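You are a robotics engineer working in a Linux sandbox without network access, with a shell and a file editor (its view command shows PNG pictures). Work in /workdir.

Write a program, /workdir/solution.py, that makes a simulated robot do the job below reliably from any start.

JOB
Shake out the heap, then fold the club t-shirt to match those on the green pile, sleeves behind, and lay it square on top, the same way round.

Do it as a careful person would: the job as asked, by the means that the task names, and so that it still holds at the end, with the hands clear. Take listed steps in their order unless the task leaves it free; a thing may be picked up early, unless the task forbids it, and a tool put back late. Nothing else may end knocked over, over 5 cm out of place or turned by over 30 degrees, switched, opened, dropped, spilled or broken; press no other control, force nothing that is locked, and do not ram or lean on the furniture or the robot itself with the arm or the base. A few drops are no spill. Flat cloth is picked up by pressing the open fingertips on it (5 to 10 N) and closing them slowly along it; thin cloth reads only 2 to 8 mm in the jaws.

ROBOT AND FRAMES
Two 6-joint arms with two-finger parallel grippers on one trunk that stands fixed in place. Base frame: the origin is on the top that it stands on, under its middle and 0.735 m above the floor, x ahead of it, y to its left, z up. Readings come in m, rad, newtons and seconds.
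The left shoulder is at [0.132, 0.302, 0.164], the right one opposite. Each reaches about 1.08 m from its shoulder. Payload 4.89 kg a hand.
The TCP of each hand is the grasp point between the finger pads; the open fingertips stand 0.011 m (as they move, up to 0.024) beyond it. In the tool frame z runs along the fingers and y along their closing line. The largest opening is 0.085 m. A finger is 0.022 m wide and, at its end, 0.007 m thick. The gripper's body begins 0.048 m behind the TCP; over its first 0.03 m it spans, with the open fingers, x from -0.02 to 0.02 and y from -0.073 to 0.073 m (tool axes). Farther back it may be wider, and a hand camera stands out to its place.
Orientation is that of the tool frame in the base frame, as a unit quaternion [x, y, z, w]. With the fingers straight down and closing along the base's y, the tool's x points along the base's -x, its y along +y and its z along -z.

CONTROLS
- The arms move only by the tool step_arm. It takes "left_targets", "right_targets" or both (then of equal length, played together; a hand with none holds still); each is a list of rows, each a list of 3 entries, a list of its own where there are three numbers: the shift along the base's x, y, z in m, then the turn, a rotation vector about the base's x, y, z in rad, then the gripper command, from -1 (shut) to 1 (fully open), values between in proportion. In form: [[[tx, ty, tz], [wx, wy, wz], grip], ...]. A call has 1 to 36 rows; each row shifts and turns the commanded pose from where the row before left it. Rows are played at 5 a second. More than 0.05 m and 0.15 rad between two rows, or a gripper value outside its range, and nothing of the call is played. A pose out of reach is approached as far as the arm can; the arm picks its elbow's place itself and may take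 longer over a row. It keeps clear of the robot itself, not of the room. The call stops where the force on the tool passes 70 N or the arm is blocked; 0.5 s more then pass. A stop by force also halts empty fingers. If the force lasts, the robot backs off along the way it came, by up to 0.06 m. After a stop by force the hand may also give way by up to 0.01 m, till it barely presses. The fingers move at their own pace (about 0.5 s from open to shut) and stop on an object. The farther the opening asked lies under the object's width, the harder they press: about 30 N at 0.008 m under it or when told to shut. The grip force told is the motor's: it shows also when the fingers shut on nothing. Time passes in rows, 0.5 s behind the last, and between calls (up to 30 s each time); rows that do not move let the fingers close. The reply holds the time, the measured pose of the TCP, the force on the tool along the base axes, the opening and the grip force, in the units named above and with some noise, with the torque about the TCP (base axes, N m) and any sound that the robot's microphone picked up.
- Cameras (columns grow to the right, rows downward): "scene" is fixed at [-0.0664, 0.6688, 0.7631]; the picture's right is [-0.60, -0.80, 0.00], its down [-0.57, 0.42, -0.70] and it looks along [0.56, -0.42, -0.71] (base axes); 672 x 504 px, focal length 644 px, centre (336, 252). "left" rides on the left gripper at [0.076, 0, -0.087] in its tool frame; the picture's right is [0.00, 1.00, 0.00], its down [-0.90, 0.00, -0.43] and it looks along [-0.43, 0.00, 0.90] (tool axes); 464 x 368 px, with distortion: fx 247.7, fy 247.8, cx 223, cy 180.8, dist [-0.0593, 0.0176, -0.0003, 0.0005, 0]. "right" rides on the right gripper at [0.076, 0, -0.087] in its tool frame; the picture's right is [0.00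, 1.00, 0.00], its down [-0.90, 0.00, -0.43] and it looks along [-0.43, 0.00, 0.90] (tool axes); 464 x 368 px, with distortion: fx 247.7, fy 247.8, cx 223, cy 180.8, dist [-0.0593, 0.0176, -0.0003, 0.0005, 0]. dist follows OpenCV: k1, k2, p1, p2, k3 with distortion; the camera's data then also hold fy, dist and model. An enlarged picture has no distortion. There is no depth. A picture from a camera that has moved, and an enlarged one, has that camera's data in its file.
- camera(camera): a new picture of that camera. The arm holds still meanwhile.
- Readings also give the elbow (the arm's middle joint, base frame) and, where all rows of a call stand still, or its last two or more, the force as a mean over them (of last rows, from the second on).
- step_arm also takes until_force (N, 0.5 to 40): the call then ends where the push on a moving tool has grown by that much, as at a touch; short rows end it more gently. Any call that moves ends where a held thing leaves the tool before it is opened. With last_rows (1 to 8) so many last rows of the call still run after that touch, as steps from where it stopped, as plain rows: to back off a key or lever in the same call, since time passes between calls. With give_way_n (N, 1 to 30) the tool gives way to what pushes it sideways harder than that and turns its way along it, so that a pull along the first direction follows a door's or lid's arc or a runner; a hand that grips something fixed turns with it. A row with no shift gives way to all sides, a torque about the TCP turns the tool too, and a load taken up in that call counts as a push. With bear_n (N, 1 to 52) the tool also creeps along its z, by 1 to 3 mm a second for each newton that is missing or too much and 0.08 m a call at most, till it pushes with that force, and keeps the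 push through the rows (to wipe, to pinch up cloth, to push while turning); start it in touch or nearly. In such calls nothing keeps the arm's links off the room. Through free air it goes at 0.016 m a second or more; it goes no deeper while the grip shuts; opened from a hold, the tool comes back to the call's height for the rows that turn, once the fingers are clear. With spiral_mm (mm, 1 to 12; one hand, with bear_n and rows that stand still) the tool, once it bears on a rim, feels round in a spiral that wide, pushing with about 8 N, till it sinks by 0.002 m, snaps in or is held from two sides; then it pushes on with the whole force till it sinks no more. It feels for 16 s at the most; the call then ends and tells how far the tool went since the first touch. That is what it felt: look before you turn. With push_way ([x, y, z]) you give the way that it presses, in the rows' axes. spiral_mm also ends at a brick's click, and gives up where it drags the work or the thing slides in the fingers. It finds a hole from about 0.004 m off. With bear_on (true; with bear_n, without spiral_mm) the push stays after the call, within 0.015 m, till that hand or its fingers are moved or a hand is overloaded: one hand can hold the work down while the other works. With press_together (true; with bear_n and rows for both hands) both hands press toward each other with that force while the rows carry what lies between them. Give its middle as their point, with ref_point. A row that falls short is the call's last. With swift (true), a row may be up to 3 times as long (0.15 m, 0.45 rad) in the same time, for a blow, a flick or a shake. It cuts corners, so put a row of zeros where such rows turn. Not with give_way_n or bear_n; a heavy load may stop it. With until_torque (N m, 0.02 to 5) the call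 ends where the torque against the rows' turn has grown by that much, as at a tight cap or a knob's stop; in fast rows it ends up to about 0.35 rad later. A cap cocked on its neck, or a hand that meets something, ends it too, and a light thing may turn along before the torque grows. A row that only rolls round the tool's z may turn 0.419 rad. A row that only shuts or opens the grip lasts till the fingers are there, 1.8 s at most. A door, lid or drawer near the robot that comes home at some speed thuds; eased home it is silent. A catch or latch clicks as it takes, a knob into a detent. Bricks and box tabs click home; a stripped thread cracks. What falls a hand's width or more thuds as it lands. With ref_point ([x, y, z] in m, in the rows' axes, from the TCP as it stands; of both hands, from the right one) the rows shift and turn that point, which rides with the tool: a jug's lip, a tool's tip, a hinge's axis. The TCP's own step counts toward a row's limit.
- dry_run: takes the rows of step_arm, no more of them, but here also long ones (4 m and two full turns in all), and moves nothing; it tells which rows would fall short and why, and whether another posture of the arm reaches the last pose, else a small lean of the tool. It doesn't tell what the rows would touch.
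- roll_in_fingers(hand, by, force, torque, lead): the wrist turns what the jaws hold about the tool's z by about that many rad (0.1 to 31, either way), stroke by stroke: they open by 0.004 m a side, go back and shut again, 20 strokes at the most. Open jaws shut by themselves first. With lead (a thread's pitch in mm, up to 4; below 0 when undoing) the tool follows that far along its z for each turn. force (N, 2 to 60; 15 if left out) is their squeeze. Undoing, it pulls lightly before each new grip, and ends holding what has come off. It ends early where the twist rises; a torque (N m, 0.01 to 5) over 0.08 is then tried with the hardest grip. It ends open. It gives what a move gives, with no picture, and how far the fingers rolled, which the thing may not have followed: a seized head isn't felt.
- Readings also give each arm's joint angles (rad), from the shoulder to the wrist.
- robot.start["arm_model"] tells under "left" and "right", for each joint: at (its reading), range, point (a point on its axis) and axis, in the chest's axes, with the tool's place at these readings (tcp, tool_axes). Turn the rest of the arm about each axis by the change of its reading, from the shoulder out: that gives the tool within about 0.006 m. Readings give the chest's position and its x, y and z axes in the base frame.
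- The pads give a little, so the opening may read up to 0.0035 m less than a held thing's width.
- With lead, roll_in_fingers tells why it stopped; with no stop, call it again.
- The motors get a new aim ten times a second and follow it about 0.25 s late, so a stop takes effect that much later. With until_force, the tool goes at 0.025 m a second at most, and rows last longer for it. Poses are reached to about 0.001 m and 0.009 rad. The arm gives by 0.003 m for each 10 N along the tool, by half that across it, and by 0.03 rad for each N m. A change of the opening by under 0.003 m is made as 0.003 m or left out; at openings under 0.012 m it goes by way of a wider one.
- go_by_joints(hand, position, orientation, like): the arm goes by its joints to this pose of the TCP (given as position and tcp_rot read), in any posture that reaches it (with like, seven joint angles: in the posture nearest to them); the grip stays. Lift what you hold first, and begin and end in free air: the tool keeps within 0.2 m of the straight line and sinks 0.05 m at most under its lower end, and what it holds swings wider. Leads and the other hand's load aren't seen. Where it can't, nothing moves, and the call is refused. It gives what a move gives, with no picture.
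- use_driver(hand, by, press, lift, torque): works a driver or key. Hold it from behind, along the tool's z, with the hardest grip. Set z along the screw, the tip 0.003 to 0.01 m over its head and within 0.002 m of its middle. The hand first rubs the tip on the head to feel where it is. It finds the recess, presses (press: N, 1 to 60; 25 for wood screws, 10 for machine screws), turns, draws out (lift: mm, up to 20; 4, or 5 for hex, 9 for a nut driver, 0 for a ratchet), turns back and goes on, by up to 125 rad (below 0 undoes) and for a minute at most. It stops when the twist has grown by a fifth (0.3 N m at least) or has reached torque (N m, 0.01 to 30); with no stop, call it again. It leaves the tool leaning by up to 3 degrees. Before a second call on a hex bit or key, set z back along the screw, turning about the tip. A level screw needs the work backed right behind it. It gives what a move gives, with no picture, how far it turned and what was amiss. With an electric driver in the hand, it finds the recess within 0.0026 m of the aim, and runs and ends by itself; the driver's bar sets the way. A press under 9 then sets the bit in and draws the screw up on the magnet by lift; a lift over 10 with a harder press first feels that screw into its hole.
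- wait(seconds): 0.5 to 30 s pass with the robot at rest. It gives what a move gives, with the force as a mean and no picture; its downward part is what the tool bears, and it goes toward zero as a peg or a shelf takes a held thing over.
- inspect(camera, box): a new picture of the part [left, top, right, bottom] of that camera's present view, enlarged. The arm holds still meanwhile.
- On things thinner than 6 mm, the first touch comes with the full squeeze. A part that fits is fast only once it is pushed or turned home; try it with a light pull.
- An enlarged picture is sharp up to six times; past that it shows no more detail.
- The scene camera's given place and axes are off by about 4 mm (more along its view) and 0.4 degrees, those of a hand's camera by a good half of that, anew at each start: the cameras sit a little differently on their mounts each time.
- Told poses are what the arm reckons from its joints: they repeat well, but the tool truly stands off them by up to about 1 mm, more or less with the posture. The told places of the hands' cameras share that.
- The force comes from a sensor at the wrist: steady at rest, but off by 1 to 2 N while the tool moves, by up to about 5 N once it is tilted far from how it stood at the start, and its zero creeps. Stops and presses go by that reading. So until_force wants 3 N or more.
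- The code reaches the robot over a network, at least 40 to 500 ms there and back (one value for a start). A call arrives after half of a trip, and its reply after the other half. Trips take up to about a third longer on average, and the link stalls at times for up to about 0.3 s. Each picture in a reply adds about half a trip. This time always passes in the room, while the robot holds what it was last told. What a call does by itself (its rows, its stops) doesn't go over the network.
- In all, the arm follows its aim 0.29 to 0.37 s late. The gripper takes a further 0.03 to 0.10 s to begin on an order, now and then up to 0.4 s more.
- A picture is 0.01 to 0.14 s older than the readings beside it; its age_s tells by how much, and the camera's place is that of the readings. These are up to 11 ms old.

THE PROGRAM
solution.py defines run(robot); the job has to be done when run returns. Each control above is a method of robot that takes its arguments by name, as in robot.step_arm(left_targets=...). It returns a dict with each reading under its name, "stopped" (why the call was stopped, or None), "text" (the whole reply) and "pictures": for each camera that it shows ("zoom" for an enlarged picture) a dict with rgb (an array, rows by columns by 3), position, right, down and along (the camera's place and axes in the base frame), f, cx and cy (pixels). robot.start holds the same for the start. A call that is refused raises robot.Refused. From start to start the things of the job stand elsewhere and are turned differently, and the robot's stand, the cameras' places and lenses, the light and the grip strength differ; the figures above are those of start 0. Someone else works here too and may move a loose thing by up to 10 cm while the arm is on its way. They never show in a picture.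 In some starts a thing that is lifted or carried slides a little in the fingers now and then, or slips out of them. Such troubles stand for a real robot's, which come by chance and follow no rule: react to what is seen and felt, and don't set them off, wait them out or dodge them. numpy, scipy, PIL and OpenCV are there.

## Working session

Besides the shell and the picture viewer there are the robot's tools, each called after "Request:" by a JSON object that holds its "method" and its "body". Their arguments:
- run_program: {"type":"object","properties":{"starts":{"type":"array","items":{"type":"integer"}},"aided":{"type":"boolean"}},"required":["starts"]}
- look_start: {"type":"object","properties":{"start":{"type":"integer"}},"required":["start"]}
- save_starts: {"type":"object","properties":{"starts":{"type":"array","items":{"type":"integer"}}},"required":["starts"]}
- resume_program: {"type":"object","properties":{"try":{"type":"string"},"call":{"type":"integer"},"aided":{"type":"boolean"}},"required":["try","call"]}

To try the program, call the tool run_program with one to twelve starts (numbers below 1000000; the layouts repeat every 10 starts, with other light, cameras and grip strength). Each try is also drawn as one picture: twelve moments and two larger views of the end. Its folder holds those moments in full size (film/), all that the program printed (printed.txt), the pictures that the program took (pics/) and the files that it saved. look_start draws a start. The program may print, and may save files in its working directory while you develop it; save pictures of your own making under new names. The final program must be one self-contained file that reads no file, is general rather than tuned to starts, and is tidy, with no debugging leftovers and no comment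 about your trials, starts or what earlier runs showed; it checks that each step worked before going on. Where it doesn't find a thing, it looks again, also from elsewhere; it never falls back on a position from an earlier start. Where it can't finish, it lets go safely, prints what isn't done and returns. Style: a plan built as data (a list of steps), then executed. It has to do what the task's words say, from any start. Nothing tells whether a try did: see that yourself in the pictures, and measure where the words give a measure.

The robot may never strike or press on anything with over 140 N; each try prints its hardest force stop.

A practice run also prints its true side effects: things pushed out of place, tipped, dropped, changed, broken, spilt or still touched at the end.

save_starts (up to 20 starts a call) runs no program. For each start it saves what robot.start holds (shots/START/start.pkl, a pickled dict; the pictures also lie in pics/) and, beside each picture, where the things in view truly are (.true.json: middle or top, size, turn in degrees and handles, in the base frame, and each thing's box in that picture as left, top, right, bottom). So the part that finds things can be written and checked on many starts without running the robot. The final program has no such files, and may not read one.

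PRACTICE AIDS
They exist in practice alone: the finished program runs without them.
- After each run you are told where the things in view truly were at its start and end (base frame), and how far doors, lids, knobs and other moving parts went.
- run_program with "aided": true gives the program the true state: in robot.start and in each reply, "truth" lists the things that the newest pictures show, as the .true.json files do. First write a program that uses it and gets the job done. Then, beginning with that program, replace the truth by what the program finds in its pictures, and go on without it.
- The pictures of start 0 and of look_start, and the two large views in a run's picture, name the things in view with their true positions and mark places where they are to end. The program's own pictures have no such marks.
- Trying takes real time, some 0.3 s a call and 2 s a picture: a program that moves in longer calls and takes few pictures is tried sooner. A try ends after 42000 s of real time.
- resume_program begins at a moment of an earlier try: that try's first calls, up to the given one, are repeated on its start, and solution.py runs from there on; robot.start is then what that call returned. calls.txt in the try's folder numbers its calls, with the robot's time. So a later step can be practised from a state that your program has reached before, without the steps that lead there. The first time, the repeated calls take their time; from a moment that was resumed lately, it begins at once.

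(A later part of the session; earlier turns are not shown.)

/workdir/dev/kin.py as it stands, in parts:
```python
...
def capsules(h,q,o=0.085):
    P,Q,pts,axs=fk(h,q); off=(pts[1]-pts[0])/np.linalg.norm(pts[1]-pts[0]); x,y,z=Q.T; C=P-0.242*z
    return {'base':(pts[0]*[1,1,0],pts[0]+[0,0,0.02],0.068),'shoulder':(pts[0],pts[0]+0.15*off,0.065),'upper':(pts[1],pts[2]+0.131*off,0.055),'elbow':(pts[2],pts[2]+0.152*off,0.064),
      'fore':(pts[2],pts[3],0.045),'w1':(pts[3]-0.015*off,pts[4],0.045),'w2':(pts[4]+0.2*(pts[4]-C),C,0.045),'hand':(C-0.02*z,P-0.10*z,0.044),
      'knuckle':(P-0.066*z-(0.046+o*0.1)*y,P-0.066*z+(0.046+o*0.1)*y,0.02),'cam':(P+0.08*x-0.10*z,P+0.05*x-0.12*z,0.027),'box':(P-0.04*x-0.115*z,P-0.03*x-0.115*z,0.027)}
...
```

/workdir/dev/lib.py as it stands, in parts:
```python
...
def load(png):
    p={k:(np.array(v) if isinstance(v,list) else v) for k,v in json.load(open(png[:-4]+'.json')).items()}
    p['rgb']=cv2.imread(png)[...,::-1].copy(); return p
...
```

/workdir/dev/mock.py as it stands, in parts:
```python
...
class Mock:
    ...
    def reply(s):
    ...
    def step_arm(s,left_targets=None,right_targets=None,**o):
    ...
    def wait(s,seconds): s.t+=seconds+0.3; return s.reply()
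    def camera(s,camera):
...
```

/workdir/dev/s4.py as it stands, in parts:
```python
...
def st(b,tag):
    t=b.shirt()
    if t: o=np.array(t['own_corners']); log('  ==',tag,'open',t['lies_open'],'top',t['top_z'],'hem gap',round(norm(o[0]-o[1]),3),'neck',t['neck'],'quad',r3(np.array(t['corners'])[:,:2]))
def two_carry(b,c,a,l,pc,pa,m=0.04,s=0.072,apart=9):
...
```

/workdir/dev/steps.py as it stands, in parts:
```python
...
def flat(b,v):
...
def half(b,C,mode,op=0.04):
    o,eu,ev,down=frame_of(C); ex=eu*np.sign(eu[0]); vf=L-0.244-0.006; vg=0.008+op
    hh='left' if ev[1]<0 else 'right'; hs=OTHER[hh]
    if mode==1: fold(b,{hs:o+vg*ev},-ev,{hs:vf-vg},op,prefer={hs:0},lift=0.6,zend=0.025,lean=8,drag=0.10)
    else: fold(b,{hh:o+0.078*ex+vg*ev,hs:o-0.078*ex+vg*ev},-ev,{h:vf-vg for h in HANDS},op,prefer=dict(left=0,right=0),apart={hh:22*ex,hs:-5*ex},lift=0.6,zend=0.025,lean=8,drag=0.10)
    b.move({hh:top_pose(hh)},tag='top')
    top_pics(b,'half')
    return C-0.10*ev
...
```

View /workdir/m.png

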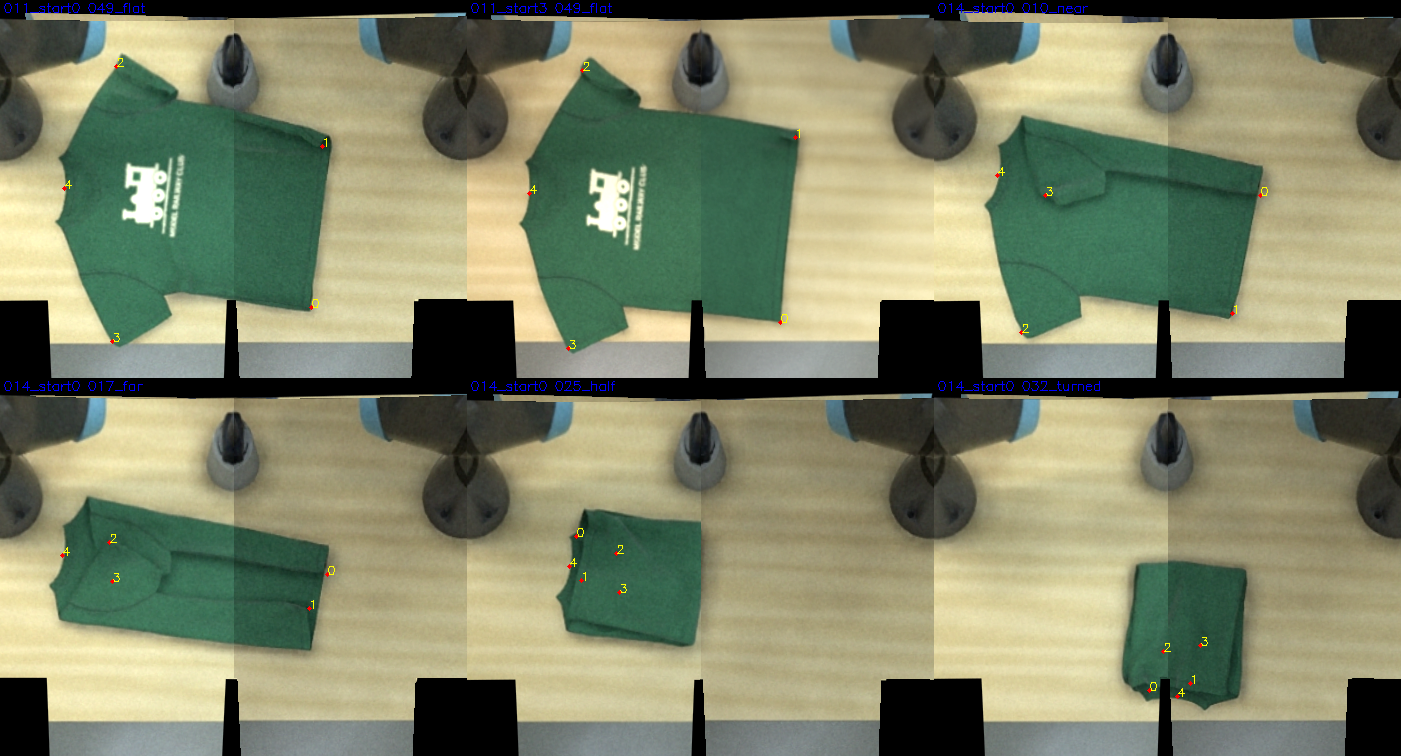

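```bash
mkdir -p /workdir/src && cd /workdir
cat > src/a_head.py <<'E'
"""Shake out the club t-shirt, fold it like those on the green pile and lay it on top.

The shirt is passed from hand to hand by its lowest point until it hangs by two opposite corners.
It is shaken, drawn over the table's edge to lie flat, and folded face down: the sides in, then the
hem up. It takes both hands to lift it neatly and only the left one reaches the pile, so the pile is
slid out to where both reach, and slid back to its place with the shirt on it.

Lengths are in metres, angles in degrees.
"""
import re
from collections import namedtuple

import cv2
import numpy as np
from scipy import ndimage, optimize
from scipy.spatial.transform import Rotation

HANDS = ('left', 'right')
SIDE = {'left': 1, 'right': -1}
OTHER = {'left': 'right', 'right': 'left'}
OPEN, SHUT = 0.085, 0.0
THINNEST = 0.0008           # the least opening that cloth leaves between shut jaws
UP = np.array([0.0, 0.0, 1.0])
STILL = np.zeros(3)

# The workplace
BASE = {'left': np.array([0.06, 0.42]), 'right': np.array([0.06, -0.42])}
TABLE_EDGE = 0.467
WINDOW_X = -0.328
SHELF_CORNER = np.array([-0.255, -0.56])


class Setback(Exception):
    """The shirt or the pile does not lie as a step needs it."""


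class Missed(Setback):
    """A step did not take hold, and can be tried again."""


# ------------------------------------------------------------------------------------- geometry

def norm(v):
    return float(np.linalg.norm(v))


def unit(v):
    return np.asarray(v, float) / max(norm(v), 1e-9)


def wrap(angle, period=360):
    return (angle + period / 2) % period - period / 2


def bearing(v):
    return np.degrees(np.arctan2(v[1], v[0]))


def toward(angle):
    return np.array([np.cos(np.radians(angle)), np.sin(np.radians(angle))])


class Frame:
    """A place and a heading on the table: v runs along the heading, u to its left."""

    def __init__(self, origin, angle):
        self.origin, self.angle = np.array(origin, float), wrap(angle)
        self.left, self.ahead = toward(angle + 90), toward(angle)
        self.axes = np.array([self.left, self.ahead])

    def at(self, u, v):
        return self.origin + u * self.left + v * self.ahead

    def place(self, points):
        return self.origin + np.asarray(points) @ self.axes

    def local(self, points):
        return (np.asarray(points) - self.origin) @ self.axes.T


# ---------------------------------------------------------------------------------------- poses

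def pose(place, yaw, lean=(0, 0), opening=SHUT):
    """A hand's pose as seven numbers that can be blended.

    The jaws close across the yaw; the lean is the wrist's tilt toward x and y.
    """
    return np.array([*place, yaw, *lean, opening], float)


def rotation(q):
    lean = Rotation.from_rotvec(np.radians([-q[5], q[4], 0]))
    return lean * Rotation.from_euler('yz', [180, q[3]], degrees=True)


def fingers(q):
    return rotation(q).apply(UP)


def changed(q, by=STILL, z=None, opening=None):
    q = q.copy()
    q[:3] += by
    q[2] = q[2] if z is None else z
    q[6] = q[6] if opening is None else opening
    return q


def heading(hand, place):
    """The yaw at which the wrist is in the middle of its range."""
    way = np.asarray(place, float)[:2] - BASE[hand]
    return bearing(way) + SIDE[hand] * np.degrees(np.arcsin(min(1, 0.133 / norm(way))))


def read_pose(hand, reply, opening):
    place = np.array(reply[hand + '_position'])
    turn = Rotation.from_quat(reply[hand + '_tcp_rot'])
    back = -turn.apply(UP)
    lean = np.degrees(np.arccos(np.clip(back[2], -1, 1))) * unit(back[:2])
    upright = Rotation.from_rotvec(np.radians([lean[1], -lean[0], 0])) * turn
    middle = heading(hand, place + 0.242 * back)
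    return pose(place, middle + wrap(bearing(-upright.apply([1, 0, 0])) - middle), lean, opening)


def elbow_room(hand, q):
    """The elbow's distance from the window and the shelves, and the way the arm points."""
    along = fingers(q)
    wrist = q[:3] - 0.242 * along
    out = np.r_[toward(heading(hand, wrist)), 0]
    across = np.cross(UP, out)
    joint = wrist - 0.1 * unit(np.cross(along, across)) - np.r_[BASE[hand], 0.164]
    reach = np.hypot(joint @ out, joint[2])
    rise = np.arctan2(joint[2], joint @ out)
    rise += np.arccos(np.clip((0.027 + reach ** 2) / (0.85 * reach), -1, 1))
    ends = BASE[hand] + 0.425 * np.cos(rise) * out[:2] - SIDE[hand] * np.outer([0, 0.147], across[:2])
    shelves = np.linalg.norm(np.maximum(ends - SHELF_CORNER, 0), axis=1)
    return min(ends[:, 0].min() - WINDOW_X, shelves.min()), out[:2]


def off_window(hand, q):
    """The pose, leant as far as it takes to keep elbow and wrist off the window and the shelves."""
    q = q.copy()
    for _ in range(60):
        room, out = elbow_room(hand, q)
        if room > 0.125:
            break
        q[4:6] += out
    while q[0] - 0.242 * fingers(q)[0] < WINDOW_X + 0.10 and q[4] < 40:
        q[4] += 1
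    return q


def made_safe(hand, q):
    """The pose, also leant off the arm's own base."""
    q = q.copy()
    away = q[:2] - BASE[hand]
    least = (0.25 - norm(away)) * 260 - 600 * max(0, q[2] - 0.2)
    q[4:6] += max(0, least - q[4:6] @ unit(away)) * unit(away)
    return off_window(hand, q)


def on_tips(hand, place, yaw, lean=(0, 0), opening=SHUT, safe=made_safe):
    """The pose that has the point between the fingertips at this place."""
    q = safe(hand, pose(place, yaw, lean, opening))
    length = np.sqrt(0.0572 ** 2 - (max(opening, 0.01) / 2 - 0.005) ** 2) - 0.0332
    return changed(q, -length * fingers(q))


def jaw_yaw(closing, near):
    """The yaw next to `near` at which the jaws close along this direction."""
    return near + wrap(bearing(closing) - 90 - near, 180)


def pointing(hand, place, tilt=0, opening=SHUT, turn=0, roll=0):
    """A pose with the fingers tilted away from the arm's base."""
    yaw = heading(hand, place) + turn * SIDE[hand]
    return pose(place, yaw + roll * SIDE[hand], -tilt * toward(yaw), opening)


def looking_down(place):
    """The pose that has the hand's camera at this place, with the fingers out of its view."""
    q = pose(place, 0, (34.5, 0), OPEN)
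    return changed(q, -rotation(q).apply([0.076, 0, -0.087]))


def overview(hand):
    return looking_down([0.40, 0.17 * SIDE[hand], 0.5])


def aside(hand):
    return looking_down([0.40, 0.42 * SIDE[hand], 0.5])


def held_out(width, x=0.33, z=0.58, tilt=10):
    """Both hands side by side in front of the robot."""
    return {h: pose([x, SIDE[h] * width / 2, z], -90 * SIDE[h], (0, tilt * SIDE[h])) for h in HANDS}


# --------------------------------------------------------------------------------------- motion

class Arms:
    """Moves the hands through poses, and notices when they are stopped or lose the cloth."""

    def __init__(self, robot):
        self.robot = robot
        self.reply = robot.wait(seconds=0.5)
        self.at = {h: read_pose(h, self.reply, self.reply[h + '_opening']) for h in HANDS}
        self.holding = set()

    def has_cloth(self, hand):
        return self.at[hand][6] == SHUT and self.reply[hand + '_opening'] >= THINNEST

    def each(self, hands, **change):
        return {h: changed(self.at[h], **change) for h in hands}

    def picture(self, camera):
        return self.robot.camera(camera=camera)['pictures'][camera]

    def play(self, rows, **options):
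        """Plays rows of (shift, turn, opening) and tells how many of them were played."""
        targets = {h + '_targets': [[np.asarray(shift, float).tolist(), np.asarray(turn, float).tolist(),
                                     float(np.clip(2 * opening / OPEN - 1, -1, 1))]
                                    for shift, turn, opening in rows[h]] for h in rows}
        self.reply = self.robot.step_arm(**targets, **options)
        stop = self.reply['stopped'] or ''
        row = re.search(r'row (\d+)', stop)
        played = min(int(row.group(1)) if row else 36, *map(len, rows.values()))
        for h in rows:
            self.at[h] = read_pose(h, self.reply, rows[h][max(played, 1) - 1][2])
        self.holding = {h for h in self.holding if self.at[h][6] == SHUT}
        lost = {h for h in self.holding if not self.has_cloth(h)}
        self.holding -= lost
        if lost:
            raise Setback('the cloth slipped from the fingers')
        if 'blocked' in stop or 'limit' in stop:
            raise Setback('an arm met something in its way')
        return played

    def route(self, hands, stations, step, safe):
        """The poses from here through the stations, one for each row."""
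        now, path = {h: self.at[h] for h in hands}, []
        last = dict(now)
        for station in stations:
            goal = {h: station.get(h, now[h]) for h in hands}
            size = max(norm((goal[h] - now[h])[:6] * [1, 1, 1, 0.006, 0.006, 0.006]) for h in hands)
            shares = np.linspace(0, 1, int(size / 0.01) + 2)
            fine, cost = {}, np.full(len(shares) - 1, 1e-6)
            for h in hands:
                fine[h] = np.array([safe(h, now[h] + t * (goal[h] - now[h])) for t in shares])
                fine[h] += np.outer(1 - shares, last[h] - fine[h][0])
                turns = Rotation.concatenate([rotation(q) for q in fine[h]])
                cost = np.max([cost, np.linalg.norm(np.diff(fine[h][:, :3], axis=0), axis=1) / step,
                               (turns[1:] * turns[:-1].inv()).magnitude() / 0.14], axis=0)
            cost = np.r_[0, np.cumsum(cost)]
            for mark in np.linspace(0, cost[-1], int(np.ceil(cost[-1])) + 1)[1:]:
                last = {h: np.array([np.interp(mark, cost, column) for column in fine[h].T]) for h in hands}
                path.append(last)
            now = goal
        return path

    def move(self, *stations, step=0.046, safe=made_safe, **options):
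        """Each station gives a pose for one hand or both; the hands pass them together."""
        hands = [h for h in HANDS if any(h in station for station in stations)]
        path = self.route(hands, stations, step, safe)
        goal = path[-1]
        while path:
            poses = [dict(self.at)] + path[:36]
            rows = {h: [(b[h][:3] - a[h][:3], (rotation(b[h]) * rotation(a[h]).inv()).as_rotvec(), b[h][6])
                        for a, b in zip(poses, poses[1:])] for h in hands}
            path = path[max(self.play(rows, **options), 1):]
            if self.reply['stopped'] and 'until_force' in options:
                raise Missed('a hand came down on something')
            path = self.route(hands, path[:1], step + 0.003, lambda hand, q: q) + path[1:]
        if any(norm(self.at[h][:3] - goal[h][:3]) > 0.03 for h in hands):
            raise Setback('a hand did not reach its place')


Grip = namedtuple('Grip', 'place yaw span pull lean', defaults=(np.zeros(2), np.zeros(2)))


def edge_grip(place, outward, span, near, lean=(0, 0)):
    """One finger stays at this place on the cloth; the other comes in from beyond the edge."""
    return Grip(place, jaw_yaw(outward, near), span, -outward * span / 2, np.array(lean, float))


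def pinch(arms, grips, height=0.008):
    """Presses the open fingertips on the cloth and closes them along it."""
    low = {h: on_tips(h, [*(g.place - g.pull), height], g.yaw, g.lean, g.span) for h, g in grips.items()}
    arms.move({h: changed(q, z=max(0.14, height + 0.1)) for h, q in low.items()},
              {h: changed(q, 0.03 * UP) for h, q in low.items()}, low)
    arms.play({h: [(STILL, STILL, g.span)] * 3
               + [(np.r_[g.pull, 0] / 5, STILL, g.span * left / 5) for left in (4, 3, 2, 1, 0)]
               for h, g in grips.items()}, bear_n=7)
    if not all(map(arms.has_cloth, grips)):
        raise Missed('the fingers closed on nothing')
    arms.holding |= set(grips)


def let_go(arms, away, opening, path):
    """Opens the jaws and leaves by the path's (distance, rise) pairs, each hand its own way."""
    arms.move(*[{h: changed(arms.at[h], np.r_[distance * way, rise], opening=opening) for h, way in away.items()}
                for distance, rise in [(0, 0), (0, 0)] + path])


def shake(arms):
    swing = np.array([0.08, 0, -0.05])
    stroke = [(shift, STILL, SHUT) for shift in (swing, STILL, -swing, STILL)]
    arms.play({h: stroke * 2 for h in HANDS}, swift=True)


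def stand_back(arms):
    """Puts down whatever is held, on a free part of the table, and takes the hands aside."""
    lifted = [h for h in HANDS if arms.has_cloth(h) and (arms.at[h][2] > 0.08 or arms.at[h][0] > TABLE_EDGE)]
    arms.holding.clear()
    if lifted:
        arms.move({h: changed(arms.at[h], z=max(0.55, arms.at[h][2])) for h in lifted})
    for h in [h for h in HANDS if h not in lifted[-1:]]:
        loose = changed(arms.at[h], opening=max(0.04, arms.at[h][6]))
        arms.move({h: loose}, {h: loose}, {h: changed(loose, z=max(0.25, loose[2]))})
        arms.move({h: pointing(h, [0.36, loose[1], max(0.3, min(0.6, loose[2]))], 0, OPEN)}, {h: aside(h)})
    for h in lifted[-1:]:
        over = pointing(h, [0.30, -0.12, 0.62])
        low = changed(over, z=0.1, opening=OPEN)
        arms.move({h: over}, {h: changed(over, z=0.1)}, {h: low}, {h: low}, {h: changed(low, z=0.35)}, {h: aside(h)})
E
cat > src/b_sight.py <<'E'


# ---------------------------------------------------------------------------------------- sight

CELL = 0.002
CORNER = np.array([-0.31, -0.48])
TABLE = CORNER + CELL * np.stack(np.mgrid[:430, :680], axis=-1)


def mirrored(half):
    """An outline's straight pieces, by part and side, from its left half: {(part, side): points, normals}."""
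    parts = {}
    for name, corners in half.items():
        points, normals = [], []
        for a, b in zip(np.array(corners), np.array(corners[1:])):
            count = max(1, round(norm(b - a) / 0.006))
            points += [a + (b - a) * (i + 0.5) / count for i in range(count)]
            normals += [unit([b[1] - a[1], a[0] - b[0]])] * count
        for side in (1, -1):
            parts[name, side] = np.array(points) * [side, 1], np.array(normals) * [side, 1]
    return parts


# The flat shirt, from the middle of its hem toward the collar
HEM_CORNER, SLEEVE_CORNER, SHIRT_LENGTH = np.array([0.18, 0.0]), np.array([0.274, 0.368]), 0.478
SHIRT = mirrored({
    'hem': [(0, 0), HEM_CORNER],
    'seam': [HEM_CORNER, (0.182, 0.28)],
    'cuff': [(0.182, 0.28), (0.222, 0.272), SLEEVE_CORNER],
    'shoulder': [SLEEVE_CORNER, (0.17, 0.43), (0.056, SHIRT_LENGTH)],
    'neck': [(0.056, SHIRT_LENGTH), (0.033, 0.47), (0, 0.467)]})

# A shirt of the pile, from its middle toward the fold
PILE_WIDTH, PILE_LENGTH, PILE_HEIGHT = 0.215, 0.244, 0.041
PILE = mirrored({'edge': [(0, -0.118), (0.085, -0.118), (0.104, -0.09), (0.11, 0), (0.1, 0.112), (0, 0.122)]})


def green(rgb):
    r, g, b = np.moveaxis(cv2.GaussianBlur(rgb.astype('f4'), (0, 0), 0.8), -1, 0)
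    return (g - r > 0.12 * (g + r) + 2) & (g - b > 0.02 * (g + b))


def distortion(picture, x, y):
    """How the lens scales and shifts a point of the picture."""
    k1, k2, p1, p2, k3 = picture.get('dist', np.zeros(5))
    r = x * x + y * y
    return (1 + r * (k1 + r * (k2 + r * k3)),
            2 * p1 * x * y + p2 * (r + 2 * x * x), 2 * p2 * x * y + p1 * (r + 2 * y * y))


def project(picture, points):
    way = points - picture['position']
    depth = np.maximum(way @ picture['along'], 1e-3)
    x, y = (np.clip(way @ picture[axis] / depth, -1.5, 1.5) for axis in ('right', 'down'))
    scale, dx, dy = distortion(picture, x, y)
    return (picture['cx'] + picture['f'] * (x * scale + dx),
            picture['cy'] + picture.get('fy', picture['f']) * (y * scale + dy))


def rays(picture):
    """The direction in which each pixel looks."""
    row, column = np.indices(picture['rgb'].shape[:2])
    x = x0 = (column - picture['cx']) / picture['f']
    y = y0 = (row - picture['cy']) / picture.get('fy', picture['f'])
    for _ in range(6):
        scale, dx, dy = distortion(picture, x, y)
        x, y = (x0 - dx) / scale, (y0 - dy) / scale
    return x[..., None] * picture['right'] + y[..., None] * picture['down'] + picture['along']


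def green_from_above(pictures, height):
    """The cells of the table that show green at this height, each by the nearest camera that sees it."""
    cells = np.dstack([TABLE, np.full(TABLE.shape[:2], height)])
    found, nearest = np.zeros(TABLE.shape[:2], bool), np.full(TABLE.shape[:2], np.inf)
    for picture in pictures:
        column, row = project(picture, cells)
        rows, columns = picture['rgb'].shape[:2]
        behind_fingers = (row > 214) & (abs(column - picture['cx']) > 75) | (row > 330)
        seen = (column > 0) & (column < columns - 1) & (row > 0) & (row < rows - 1) & ~behind_fingers
        shows = cv2.remap(green(picture['rgb']).astype('f4'), column.astype('f4'), row.astype('f4'),
                          cv2.INTER_LINEAR) > 0.5
        distance = np.linalg.norm(cells - picture['position'], axis=-1) + ~seen
        found = np.where(distance < nearest, shows, found)
        nearest = np.minimum(nearest, distance)
    return found


def blobs(mask, least):
    """The mask's connected parts of more than so many pixels, filled, the largest first."""
    mask = ndimage.binary_closing(ndimage.binary_opening(mask, np.ones((2, 2))), np.ones((3, 3)))
    labels, _ = ndimage.label(mask)
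    sizes = np.bincount(labels.ravel())
    return [ndimage.binary_fill_holes(labels == i) for i in np.argsort(-sizes) if i and sizes[i] > least]


class Shape:
    """The silhouette of a green thing on the table, and the white print within it."""

    def __init__(self, mask, is_green):
        self.mask, self.points, self.white = mask, TABLE[mask], TABLE[mask & ~is_green]
        self.centre, self.area = self.points.mean(axis=0), mask.sum() * CELL ** 2
        self.rim = TABLE[mask & ~ndimage.binary_erosion(mask)]
        beyond = ndimage.distance_transform_edt(~mask) - ndimage.distance_transform_edt(mask)
        self.beyond = ndimage.gaussian_filter(CELL * (beyond - 0.5 * np.sign(beyond)), 1)

    def outside(self, points):
        """How far these points lie outside the silhouette."""
        return ndimage.map_coordinates(self.beyond, ((points - CORNER) / CELL).T, order=1, mode='nearest')

    def search(self, parts):
        """The frames in which these parts of an outline lie best along the rim, the best first."""
        points, normals = map(np.concatenate, zip(*parts))
        middle = points.mean(axis=0)
        blurred = ndimage.gaussian_filter(self.mask.astype('f4'), 4)[::2, ::2]
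        slopes, radius = np.gradient(blurred), int(np.linalg.norm(points - middle, axis=1).max() / CELL / 2) + 1
        found = []
        for angle in range(0, 360, 4):
            turn = Frame((0, 0), angle)
            cells = tuple(np.round(turn.place(points - middle) / CELL / 2).astype(int).T + radius)
            score = 0
            for slope, weights in zip(slopes, turn.place(normals).T):
                kernel = np.zeros((2 * radius + 1,) * 2, 'f4')
                np.add.at(kernel, cells, -weights)
                score = score + cv2.filter2D(slope, -1, kernel, borderType=cv2.BORDER_CONSTANT)
            best = np.unravel_index(score.argmax(), score.shape)
            found.append((score[best], Frame(TABLE[::2, ::2][best] - turn.place(middle), angle)))
        peaks = [item for i, item in enumerate(found)
                 if item[0] >= max(found[(i + k) % len(found)][0] for k in range(-3, 4))]
        return [self.fit(parts, frame) for _, frame in sorted(peaks, key=lambda item: -item[0])[:4]]

    def fit(self, parts, frame):
        """The frame near this one in which these parts of an outline follow the rim."""
        points = np.concatenate([part[0] for part in parts])
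        best = optimize.least_squares(lambda x: self.outside(Frame(x[:2], x[2]).place(points)),
                                      [*frame.origin, frame.angle], loss='cauchy', f_scale=0.005,
                                      x_scale=[0.005, 0.005, 1], max_nfev=40).x
        return Frame(best[:2], best[2])

    def follows(self, part, frame, within=0.012):
        """The share of this part of an outline that the rim follows."""
        points, normals = part
        inner, outer = (self.outside(frame.place(points + way * within * normals)) for way in (-1, 1))
        return np.mean((inner < 0) & (outer > 0))

    def white_area(self, frame, low, high):
        """The area of the print that shows between two corners in this frame."""
        white = frame.local(self.white)
        return np.all((white > low) & (white < high), axis=1).sum() * CELL ** 2

    def tip(self, place):
        """How sharp the rim is at this place (0.5 is straight, 0 a spike) and the way it points."""
        near = self.points[np.linalg.norm(self.points - place, axis=1) < 0.035]
        return len(near) * CELL ** 2 / (np.pi * 0.035 ** 2), unit(place - near.mean(axis=0))

    def corner(self, place, way, within):
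        """The point of the rim near this place that reaches farthest that way."""
        near = self.rim[np.linalg.norm(self.rim - place, axis=1) < within]
        if not len(near):
            return None
        reach = near @ unit(way)
        return near[reach > reach.max() - 0.002].mean(axis=0)

    def box(self, angle):
        """The frame, width and length of the rectangle round the silhouette, headed about this way."""
        turn = cv2.minAreaRect(self.rim.astype('f4'))[2]
        frame = Frame(self.centre, angle + wrap(turn - angle, 90))
        low, high = np.percentile(frame.local(self.points), [0.5, 99.5], axis=0)
        return (Frame(frame.place((low + high) / 2), frame.angle), *(high - low + CELL))


def shapes(pictures, height, without=None):
    """The green things in these pictures, the largest first; a pile's frame leaves that pile out."""
    is_green = green_from_above(pictures, height)
    if without is not None:
        is_green &= np.any(abs(without.local(TABLE)) > np.array([PILE_WIDTH, PILE_LENGTH]) / 2 + 0.03, axis=-1)
    return [Shape(mask, is_green) for mask in blobs(is_green, 0.008 / CELL ** 2)]


def lowest_point(picture, top):
    """The lowest point of what hangs from `top`, were it in the upright plane that faces the camera."""
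    eye, ways = picture['position'], rays(picture)
    ahead = unit((top - eye) * [1, 1, 0])
    points = eye + ways * ((top - eye) @ ahead / np.maximum(ways @ ahead, 1e-3))[..., None]
    off_plumb = np.linalg.norm((points - top)[..., :2], axis=-1)
    parts = blobs(green(picture['rgb']) & (off_plumb < 0.15) & (points[..., 2] > 0), 60)
    if not parts:
        raise Setback('the shirt is not to be seen hanging')
    cloth = points[max(parts, key=lambda part: (part & (off_plumb < 0.08)).sum())]
    bottom = cloth[:, 2].min()
    return np.r_[cloth[cloth[:, 2] < bottom + 0.008, :2].mean(axis=0), bottom]
E
cat src/a_head.py src/b_sight.py > /tmp/mv.py && cat > /tmp/t4.py <<'E'
import sys,pickle,glob,time; sys.path.insert(0,'/tmp')
from mv import *
ims=[]
for f in sorted(glob.glob('/workdir/runs/011_start*/top_*diag.pkl')+glob.glob('/workdir/runs/011_start*/top_*flat.pkl')+glob.glob('/workdir/runs/01[234]_start*/top_*near.pkl')):
    P,t=pickle.load(open(f,'rb')); t0=time.time(); sh=shapes(P,0.003)[0]; C=np.array(t['own_corners'])[:,:2]
    im=np.dstack([sh.mask*90]*3).astype('u1'); print(f[14:],'area %.3f'%sh.area)
    for s in (1,-1):
        parts=[SHIRT[k] for k in (('cuff',s),('shoulder',s),('neck',1),('neck',-1))]
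        for fr in sh.search(parts)[:2]:
            F={k:sh.follows(v,fr) for k,v in SHIRT.items()}
            if F['cuff',s]+F['shoulder',s]<1.2: continue
            S=fr.place(SLEEVE_CORNER*[s,1]); H=fr.place(HEM_CORNER*[s,1]); k=np.argmin(np.linalg.norm(C-S,axis=1))
            h=sh.corner(H,fr.axes.T@[s,-1],0.1)
            print('   ',s,round(fr.angle),' '.join(f"{n}{F[n,s]:.1f}/{F[n,-s]:.1f}" for n in ('cuff','shoulder','neck','seam','hem')),'S->',k,round(norm(C[k]-S),3),'H err',round(norm(C[3-k]-H),3),None if h is None else (round(norm(h-C[3-k]),3),round(sh.tip(h)[0],2)),'print',round(1e4*sh.white_area(fr,(-0.09,0.22),(0.09,0.39))),'out %.3f'%np.mean(np.abs(fr.local(sh.points)-[0,0.24]).__gt__([0.29,0.26]).any(1)))
            for v in SHIRT.values():
                for p in fr.place(v[0]):
                    c=((p-CORNER)/CELL).astype(int); cv2.circle(im,(int(c[1]),int(c[0])),1,(0,255,0) if s>0 else (0,128,255),-1)
    cv2.putText(im,f[18:-4],(40,80),0,0.6,(255,255,255)); ims.append(im[60:420,30:460])
print(time.time()-t0)
while len(ims)%6: ims.append(ims[0]*0)
cv2.imwrite('/workdir/m.png',cv2.resize(np.vstack([np.hstack(ims[i:i+6]) for i in range(0,len(ims),6)]),None,fx=0.6,fy=0.6,interpolation=cv2.INTER_AREA))
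E
python3 /tmp/t4.py
```

```text
011_start0/top_023_diag.pkl area 0.108
    1 -1 cuff1.0/0.0 shoulder1.0/0.7 neck1.0/1.0 seam0.7/0.0 hem0.0/0.0 S-> 3 0.004 H err 0.047 (0.014, 0.25) print 11 out 0.000
    1 -143 cuff0.8/0.0 shoulder0.4/0.1 neck0.8/1.0 seam0.1/0.0 hem0.0/0.0 S-> 2 0.05 H err 0.313 None print 3 out 0.007
    -1 -111 cuff0.4/0.0 shoulder1.0/0.0 neck0.3/0.0 seam0.0/0.0 hem0.0/0.0 S-> 0 0.091 H err 0.186 None print 4 out 0.078
011_start0/top_036_flat.pkl area 0.166
    1 -96 cuff0.9/0.9 shoulder1.0/0.8 neck1.0/1.0 seam0.9/0.1 hem0.0/0.2 S-> 2 0.003 H err 0.038 (0.012, 0.31) print 0 out 0.000
    1 53 cuff0.7/0.0 shoulder1.0/0.0 neck0.2/0.0 seam0.2/0.1 hem0.6/0.0 S-> 0 0.015 H err 0.021 (0.008, 0.3) print 0 out 0.002
    -1 -98 cuff1.0/0.7 shoulder1.0/0.9 neck1.0/1.0 seam0.6/0.2 hem0.1/0.0 S-> 3 0.008 H err 0.022 (0.003, 0.27) print 0 out 0.000
    -1 103 cuff0.7/0.0 shoulder1.0/0.0 neck0.3/0.0 seam0.2/0.1 hem0.4/0.0 S-> 1 0.019 H err 0.077 (0.009, 0.29) print 0 out 0.003
011_start0/top_049_flat.pkl area 0.169
    1 -92 cuff1.0/0.1 shoulder1.0/0.9 neck1.0/1.0 seam0.7/0.1 hem0.4/0.7 S-> 3 0.009 H err 0.021 (0.006, 0.28) print 90 out 0.000
    1 -35 cuff0.8/0.2 shoulder1.0/0.1 neck0.0/0.0 seam0.2/0.0 hem0.0/0.0 S-> 0 0.003 H err 0.641 None print 45 out 0.104
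    -1 -91 cuff0.9/0.1 shoulder1.0/0.0 neck1.0/0.8 seam0.5/0.3 hem0.8/0.5 S-> 2 0.022 H err 0.061 (0.019, 0.36) print 90 out 0.000
    -1 109 cuff0.8/0.0 shoulder1.0/0.0 neck0.2/0.1 seam0.2/0.1 hem0.8/0.2 S-> 0 0.013 H err 0.041 (0.01, 0.33) print 8 out 0.001
011_start1/top_023_diag.pkl area 0.081
    1 -14 cuff0.6/0.0 shoulder0.8/0.2 neck1.0/1.0 seam0.1/0.0 hem0.0/0.0 S-> 0 0.035 H err 0.07 (0.016, 0.35) print 0 out 0.000
    1 -161 cuff0.4/0.0 shoulder1.0/0.0 neck0.3/0.0 seam0.0/0.0 hem0.0/0.0 S-> 2 0.032 H err 0.324 None print 0 out 0.085
    -1 119 cuff0.7/0.0 shoulder1.0/0.0 neck0.1/0.0 seam0.1/0.0 hem0.0/0.0 S-> 0 0.008 H err 0.599 (0.509, 0.35) print 0 out 0.049
    -1 22 cuff0.4/0.0 shoulder0.8/0.0 neck0.8/0.1 seam0.0/0.1 hem0.0/0.0 S-> 1 0.012 H err 0.353 None print 0 out 0.002
011_start1/top_036_flat.pkl area 0.080
    1 -15 cuff0.6/0.0 shoulder0.8/0.2 neck1.0/1.0 seam0.1/0.0 hem0.0/0.0 S-> 0 0.033 H err 0.066 (0.014, 0.35) print 0 out 0.000
    1 -161 cuff0.4/0.0 shoulder1.0/0.0 neck0.3/0.0 seam0.0/0.0 hem0.0/0.0 S-> 2 0.034 H err 0.324 None print 0 out 0.086
    -1 119 cuff0.7/0.0 shoulder1.0/0.0 neck0.1/0.0 seam0.1/0.0 hem0.0/0.0 S-> 0 0.009 H err 0.6 (0.51, 0.34) print 0 out 0.049
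    -1 -116 cuff0.3/0.0 shoulder1.0/0.0 neck0.3/0.0 seam0.0/0.0 hem0.0/0.0 S-> 3 0.038 H err 0.345 None print 0 out 0.104
011_start1/top_049_flat.pkl area 0.080
    1 -19 cuff0.7/0.0 shoulder1.0/0.1 neck0.9/0.0 seam0.4/0.0 hem0.0/0.0 S-> 0 0.021 H err 0.05 (0.012, 0.34) print 0 out 0.000
    1 -161 cuff0.4/0.0 shoulder1.0/0.0 neck0.3/0.0 seam0.0/0.0 hem0.0/0.0 S-> 2 0.033 H err 0.324 None print 0 out 0.083
    -1 119 cuff0.7/0.0 shoulder1.0/0.0 neck0.2/0.0 seam0.1/0.0 hem0.0/0.0 S-> 0 0.008 H err 0.599 (0.51, 0.34) print 0 out 0.049
    -1 -116 cuff0.3/0.0 shoulder1.0/0.0 neck0.3/0.0 seam0.0/0.0 hem0.0/0.0 S-> 3 0.038 H err 0.345 None print 0 out 0.105
011_start3/top_023_diag.pkl area 0.062
    1 -24 cuff0.7/0.0 shoulder1.0/0.0 neck0.0/0.0 seam0.1/0.0 hem0.0/0.0 S-> 1 0.009 H err 0.653 (0.58, 0.27) print 0 out 0.103
    1 -165 cuff0.4/0.0 shoulder1.0/0.0 neck0.1/0.0 seam0.0/0.0 hem0.0/0.0 S-> 2 0.21 H err 0.269 None print 0 out 0.183
    -1 -109 cuff0.4/0.0 shoulder1.0/0.0 neck0.1/0.0 seam0.0/0.0 hem0.0/0.0 S-> 3 0.055 H err 0.326 None print 0 out 0.175
011_start3/top_036_flat.pkl area 0.061
    1 -24 cuff0.7/0.0 shoulder1.0/0.0 neck0.0/0.0 seam0.0/0.0 hem0.0/0.0 S-> 1 0.007 H err 0.653 (0.58, 0.27) print 0 out 0.104
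    1 -163 cuff0.4/0.0 shoulder1.0/0.0 neck0.2/0.0 seam0.0/0.0 hem0.0/0.0 S-> 2 0.207 H err 0.265 None print 0 out 0.173
    -1 -110 cuff0.5/0.0 shoulder1.0/0.0 neck0.1/0.0 seam0.0/0.0 hem0.0/0.0 S-> 3 0.054 H err 0.33 None print 0 out 0.173
011_start3/top_049_flat.pkl area 0.175
    1 -96 cuff1.0/0.0 shoulder1.0/0.9 neck1.0/1.0 seam1.0/0.7 hem1.0/0.9 S-> 3 0.006 H err 0.004 (0.007, 0.29) print 102 out 0.000
    1 -31 cuff0.7/0.3 shoulder1.0/0.2 neck0.2/0.0 seam0.2/0.0 hem0.0/0.0 S-> 0 0.012 H err 0.647 (0.56, 0.35) print 54 out 0.079
    -1 -92 cuff0.9/0.1 shoulder1.0/0.7 neck0.9/0.8 seam0.9/0.4 hem0.9/1.0 S-> 2 0.017 H err 0.029 (0.009, 0.33) print 102 out 0.000
    -1 -163 cuff0.7/0.3 shoulder1.0/0.2 neck0.2/0.0 seam0.2/0.0 hem0.0/0.0 S-> 1 0.011 H err 0.644 (0.57, 0.29) print 57 out 0.059
011_start4/top_030_diag.pkl area 0.109
    1 -54 cuff0.8/0.0 shoulder1.0/0.0 neck0.0/0.1 seam0.1/0.0 hem0.9/0.2 S-> 1 0.012 H err 0.033 (0.013, 0.34) print 0 out 0.005
    1 -160 cuff0.6/0.0 shoulder1.0/0.1 neck0.2/0.0 seam0.1/0.0 hem0.0/0.0 S-> 0 0.038 H err 0.388 None print 0 out 0.067
    -1 92 cuff0.8/0.0 shoulder1.0/0.0 neck0.3/0.0 seam0.2/0.0 hem0.0/0.0 S-> 1 0.007 H err 0.652 None print 0 out 0.124
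    -1 -113 cuff0.7/0.0 shoulder1.0/0.1 neck0.3/0.0 seam0.1/0.0 hem0.0/0.0 S-> 2 0.208 H err 0.476 None print 0 out 0.066
011_start4/top_043_flat.pkl area 0.068
    1 108 cuff0.6/0.0 shoulder1.0/0.0 neck0.5/0.0 seam0.0/0.0 hem0.0/0.0 S-> 3 0.035 H err 0.016 (0.011, 0.28) print 0 out 0.000
    -1 160 cuff0.4/0.0 shoulder0.9/0.0 neck0.6/0.0 seam0.0/0.1 hem0.0/0.0 S-> 2 0.08 H err 0.246 None print 0 out 0.000
011_start5/top_023_diag.pkl area 0.099
    1 5 cuff1.0/0.0 shoulder1.0/0.6 neck1.0/1.0 seam0.4/0.0 hem0.0/0.0 S-> 3 0.01 H err 0.105 (0.012, 0.2) print 2 out 0.000
    1 -164 cuff0.5/0.1 shoulder1.0/0.0 neck0.2/0.0 seam0.1/0.0 hem0.0/0.0 S-> 2 0.063 H err 0.385 None print 0 out 0.100
    -1 22 cuff0.4/0.0 shoulder1.0/0.6 neck1.0/1.0 seam0.0/0.1 hem0.0/0.0 S-> 2 0.022 H err 0.484 None print 0 out 0.002
011_start5/top_036_flat.pkl area 0.148
    1 -97 cuff1.0/0.5 shoulder1.0/0.2 neck1.0/1.0 seam0.2/0.0 hem0.0/0.0 S-> 2 0.005 H err 0.073 (0.009, 0.32) print 0 out 0.000
    1 -17 cuff0.7/0.0 shoulder1.0/0.2 neck0.3/0.0 seam0.2/0.2 hem0.0/0.0 S-> 1 0.009 H err 0.634 None print 0 out 0.061
    -1 -105 cuff0.9/0.6 shoulder1.0/0.1 neck1.0/1.0 seam0.0/0.0 hem0.0/0.0 S-> 3 0.013 H err 0.054 (0.017, 0.23) print 0 out 0.000
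    -1 121 cuff0.7/0.0 shoulder1.0/0.0 neck0.3/0.0 seam0.4/0.3 hem0.4/0.0 S-> 1 0.011 H err 0.007 (0.009, 0.33) print 0 out 0.003
011_start5/top_049_flat.pkl area 0.173
    1 -95 cuff1.0/0.0 shoulder1.0/0.8 neck1.0/1.0 seam1.0/0.5 hem1.0/0.9 S-> 3 0.009 H err 0.01 (0.01, 0.31) print 90 out 0.000
    1 -32 cuff0.7/0.2 shoulder1.0/0.2 neck0.2/0.0 seam0.2/0.0 hem0.0/0.0 S-> 0 0.008 H err 0.641 (0.549, 0.36) print 48 out 0.085
    -1 -89 cuff0.8/0.0 shoulder1.0/0.7 neck0.8/0.8 seam0.6/0.6 hem0.9/0.5 S-> 2 0.031 H err 0.056 (0.023, 0.35) print 89 out 0.000
    -1 110 cuff0.7/0.0 shoulder1.0/0.1 neck0.2/0.0 seam0.2/0.1 hem1.0/0.3 S-> 0 0.008 H err 0.019 (0.006, 0.36) print 7 out 0.003
011_start8/top_030_diag.pkl area 0.079
    1 -16 cuff0.6/0.0 shoulder0.8/0.1 neck0.9/0.9 seam0.1/0.0 hem0.0/0.0 S-> 0 0.036 H err 0.063 (0.015, 0.3) print 0 out 0.000
    1 -163 cuff0.6/0.0 shoulder1.0/0.0 neck0.2/0.0 seam0.0/0.0 hem0.0/0.0 S-> 2 0.024 H err 0.322 None print 0 out 0.113
    -1 116 cuff0.7/0.0 shoulder1.0/0.0 neck0.2/0.0 seam0.1/0.0 hem0.0/0.0 S-> 0 0.022 H err 0.601 (0.51, 0.38) print 0 out 0.046
    -1 -118 cuff0.2/0.0 shoulder1.0/0.0 neck0.8/0.0 seam0.0/0.0 hem0.0/0.0 S-> 3 0.04 H err 0.361 None print 0 out 0.073
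012_start0/top_012_near.pkl area 0.137
    1 -97 cuff0.8/0.0 shoulder0.9/0.3 neck1.0/1.0 seam0.6/0.0 hem0.9/0.5 S-> 2 0.024 H err 0.024 (0.009, 0.32) print 0 out 0.000
    1 58 cuff0.7/0.0 shoulder1.0/0.0 neck0.3/0.0 seam0.2/0.3 hem0.1/0.2 S-> 0 0.075 H err 0.185 (0.131, 0.33) print 0 out 0.002
    -1 -70 cuff0.7/0.0 shoulder0.9/0.2 neck1.0/1.0 seam0.2/0.1 hem0.2/0.1 S-> 3 0.139 H err 0.187 (0.096, 0.5) print 0 out 0.000
    -1 111 cuff0.7/0.0 shoulder1.0/0.0 neck0.4/0.0 seam0.3/0.1 hem1.0/0.3 S-> 1 0.013 H err 0.009 (0.008, 0.37) print 0 out 0.000
013_start0/top_010_near.pkl area 0.143
    1 -98 cuff1.0/0.0 shoulder1.0/0.3 neck1.0/1.0 seam0.9/0.0 hem0.9/0.6 S-> 2 0.014 H err 0.022 (0.011, 0.32) print 0 out 0.000
    1 56 cuff0.7/0.0 shoulder1.0/0.0 neck0.3/0.1 seam0.2/0.2 hem0.1/0.2 S-> 0 0.058 H err 0.181 (0.121, 0.36) print 0 out 0.000
    -1 -73 cuff0.6/0.0 shoulder0.8/0.4 neck1.0/1.0 seam0.2/0.2 hem0.2/0.1 S-> 3 0.135 H err 0.16 (0.061, 0.51) print 0 out 0.001
    -1 109 cuff0.7/0.0 shoulder1.0/0.0 neck0.3/0.1 seam0.3/0.2 hem1.0/0.3 S-> 1 0.015 H err 0.01 (0.011, 0.43) print 0 out 0.000
014_start0/top_010_near.pkl area 0.138
    1 -102 cuff1.0/0.0 shoulder1.0/0.3 neck1.0/1.0 seam0.6/0.0 hem0.9/0.6 S-> 2 0.007 H err 0.023 (0.009, 0.31) print 0 out 0.000
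    1 52 cuff0.7/0.0 shoulder1.0/0.0 neck0.5/0.0 seam0.2/0.1 hem0.1/0.2 S-> 0 0.054 H err 0.212 (0.144, 0.37) print 0 out 0.000
    -1 -74 cuff0.7/0.0 shoulder0.9/0.3 neck1.0/1.0 seam0.2/0.1 hem0.2/0.1 S-> 3 0.156 H err 0.17 (0.079, 0.5) print 0 out 0.001
    -1 105 cuff0.7/0.0 shoulder1.0/0.0 neck0.4/0.0 seam0.2/0.1 hem1.0/0.3 S-> 1 0.014 H err 0.019 (0.011, 0.34) print 0 out 0.000
1.6327998638153076
```

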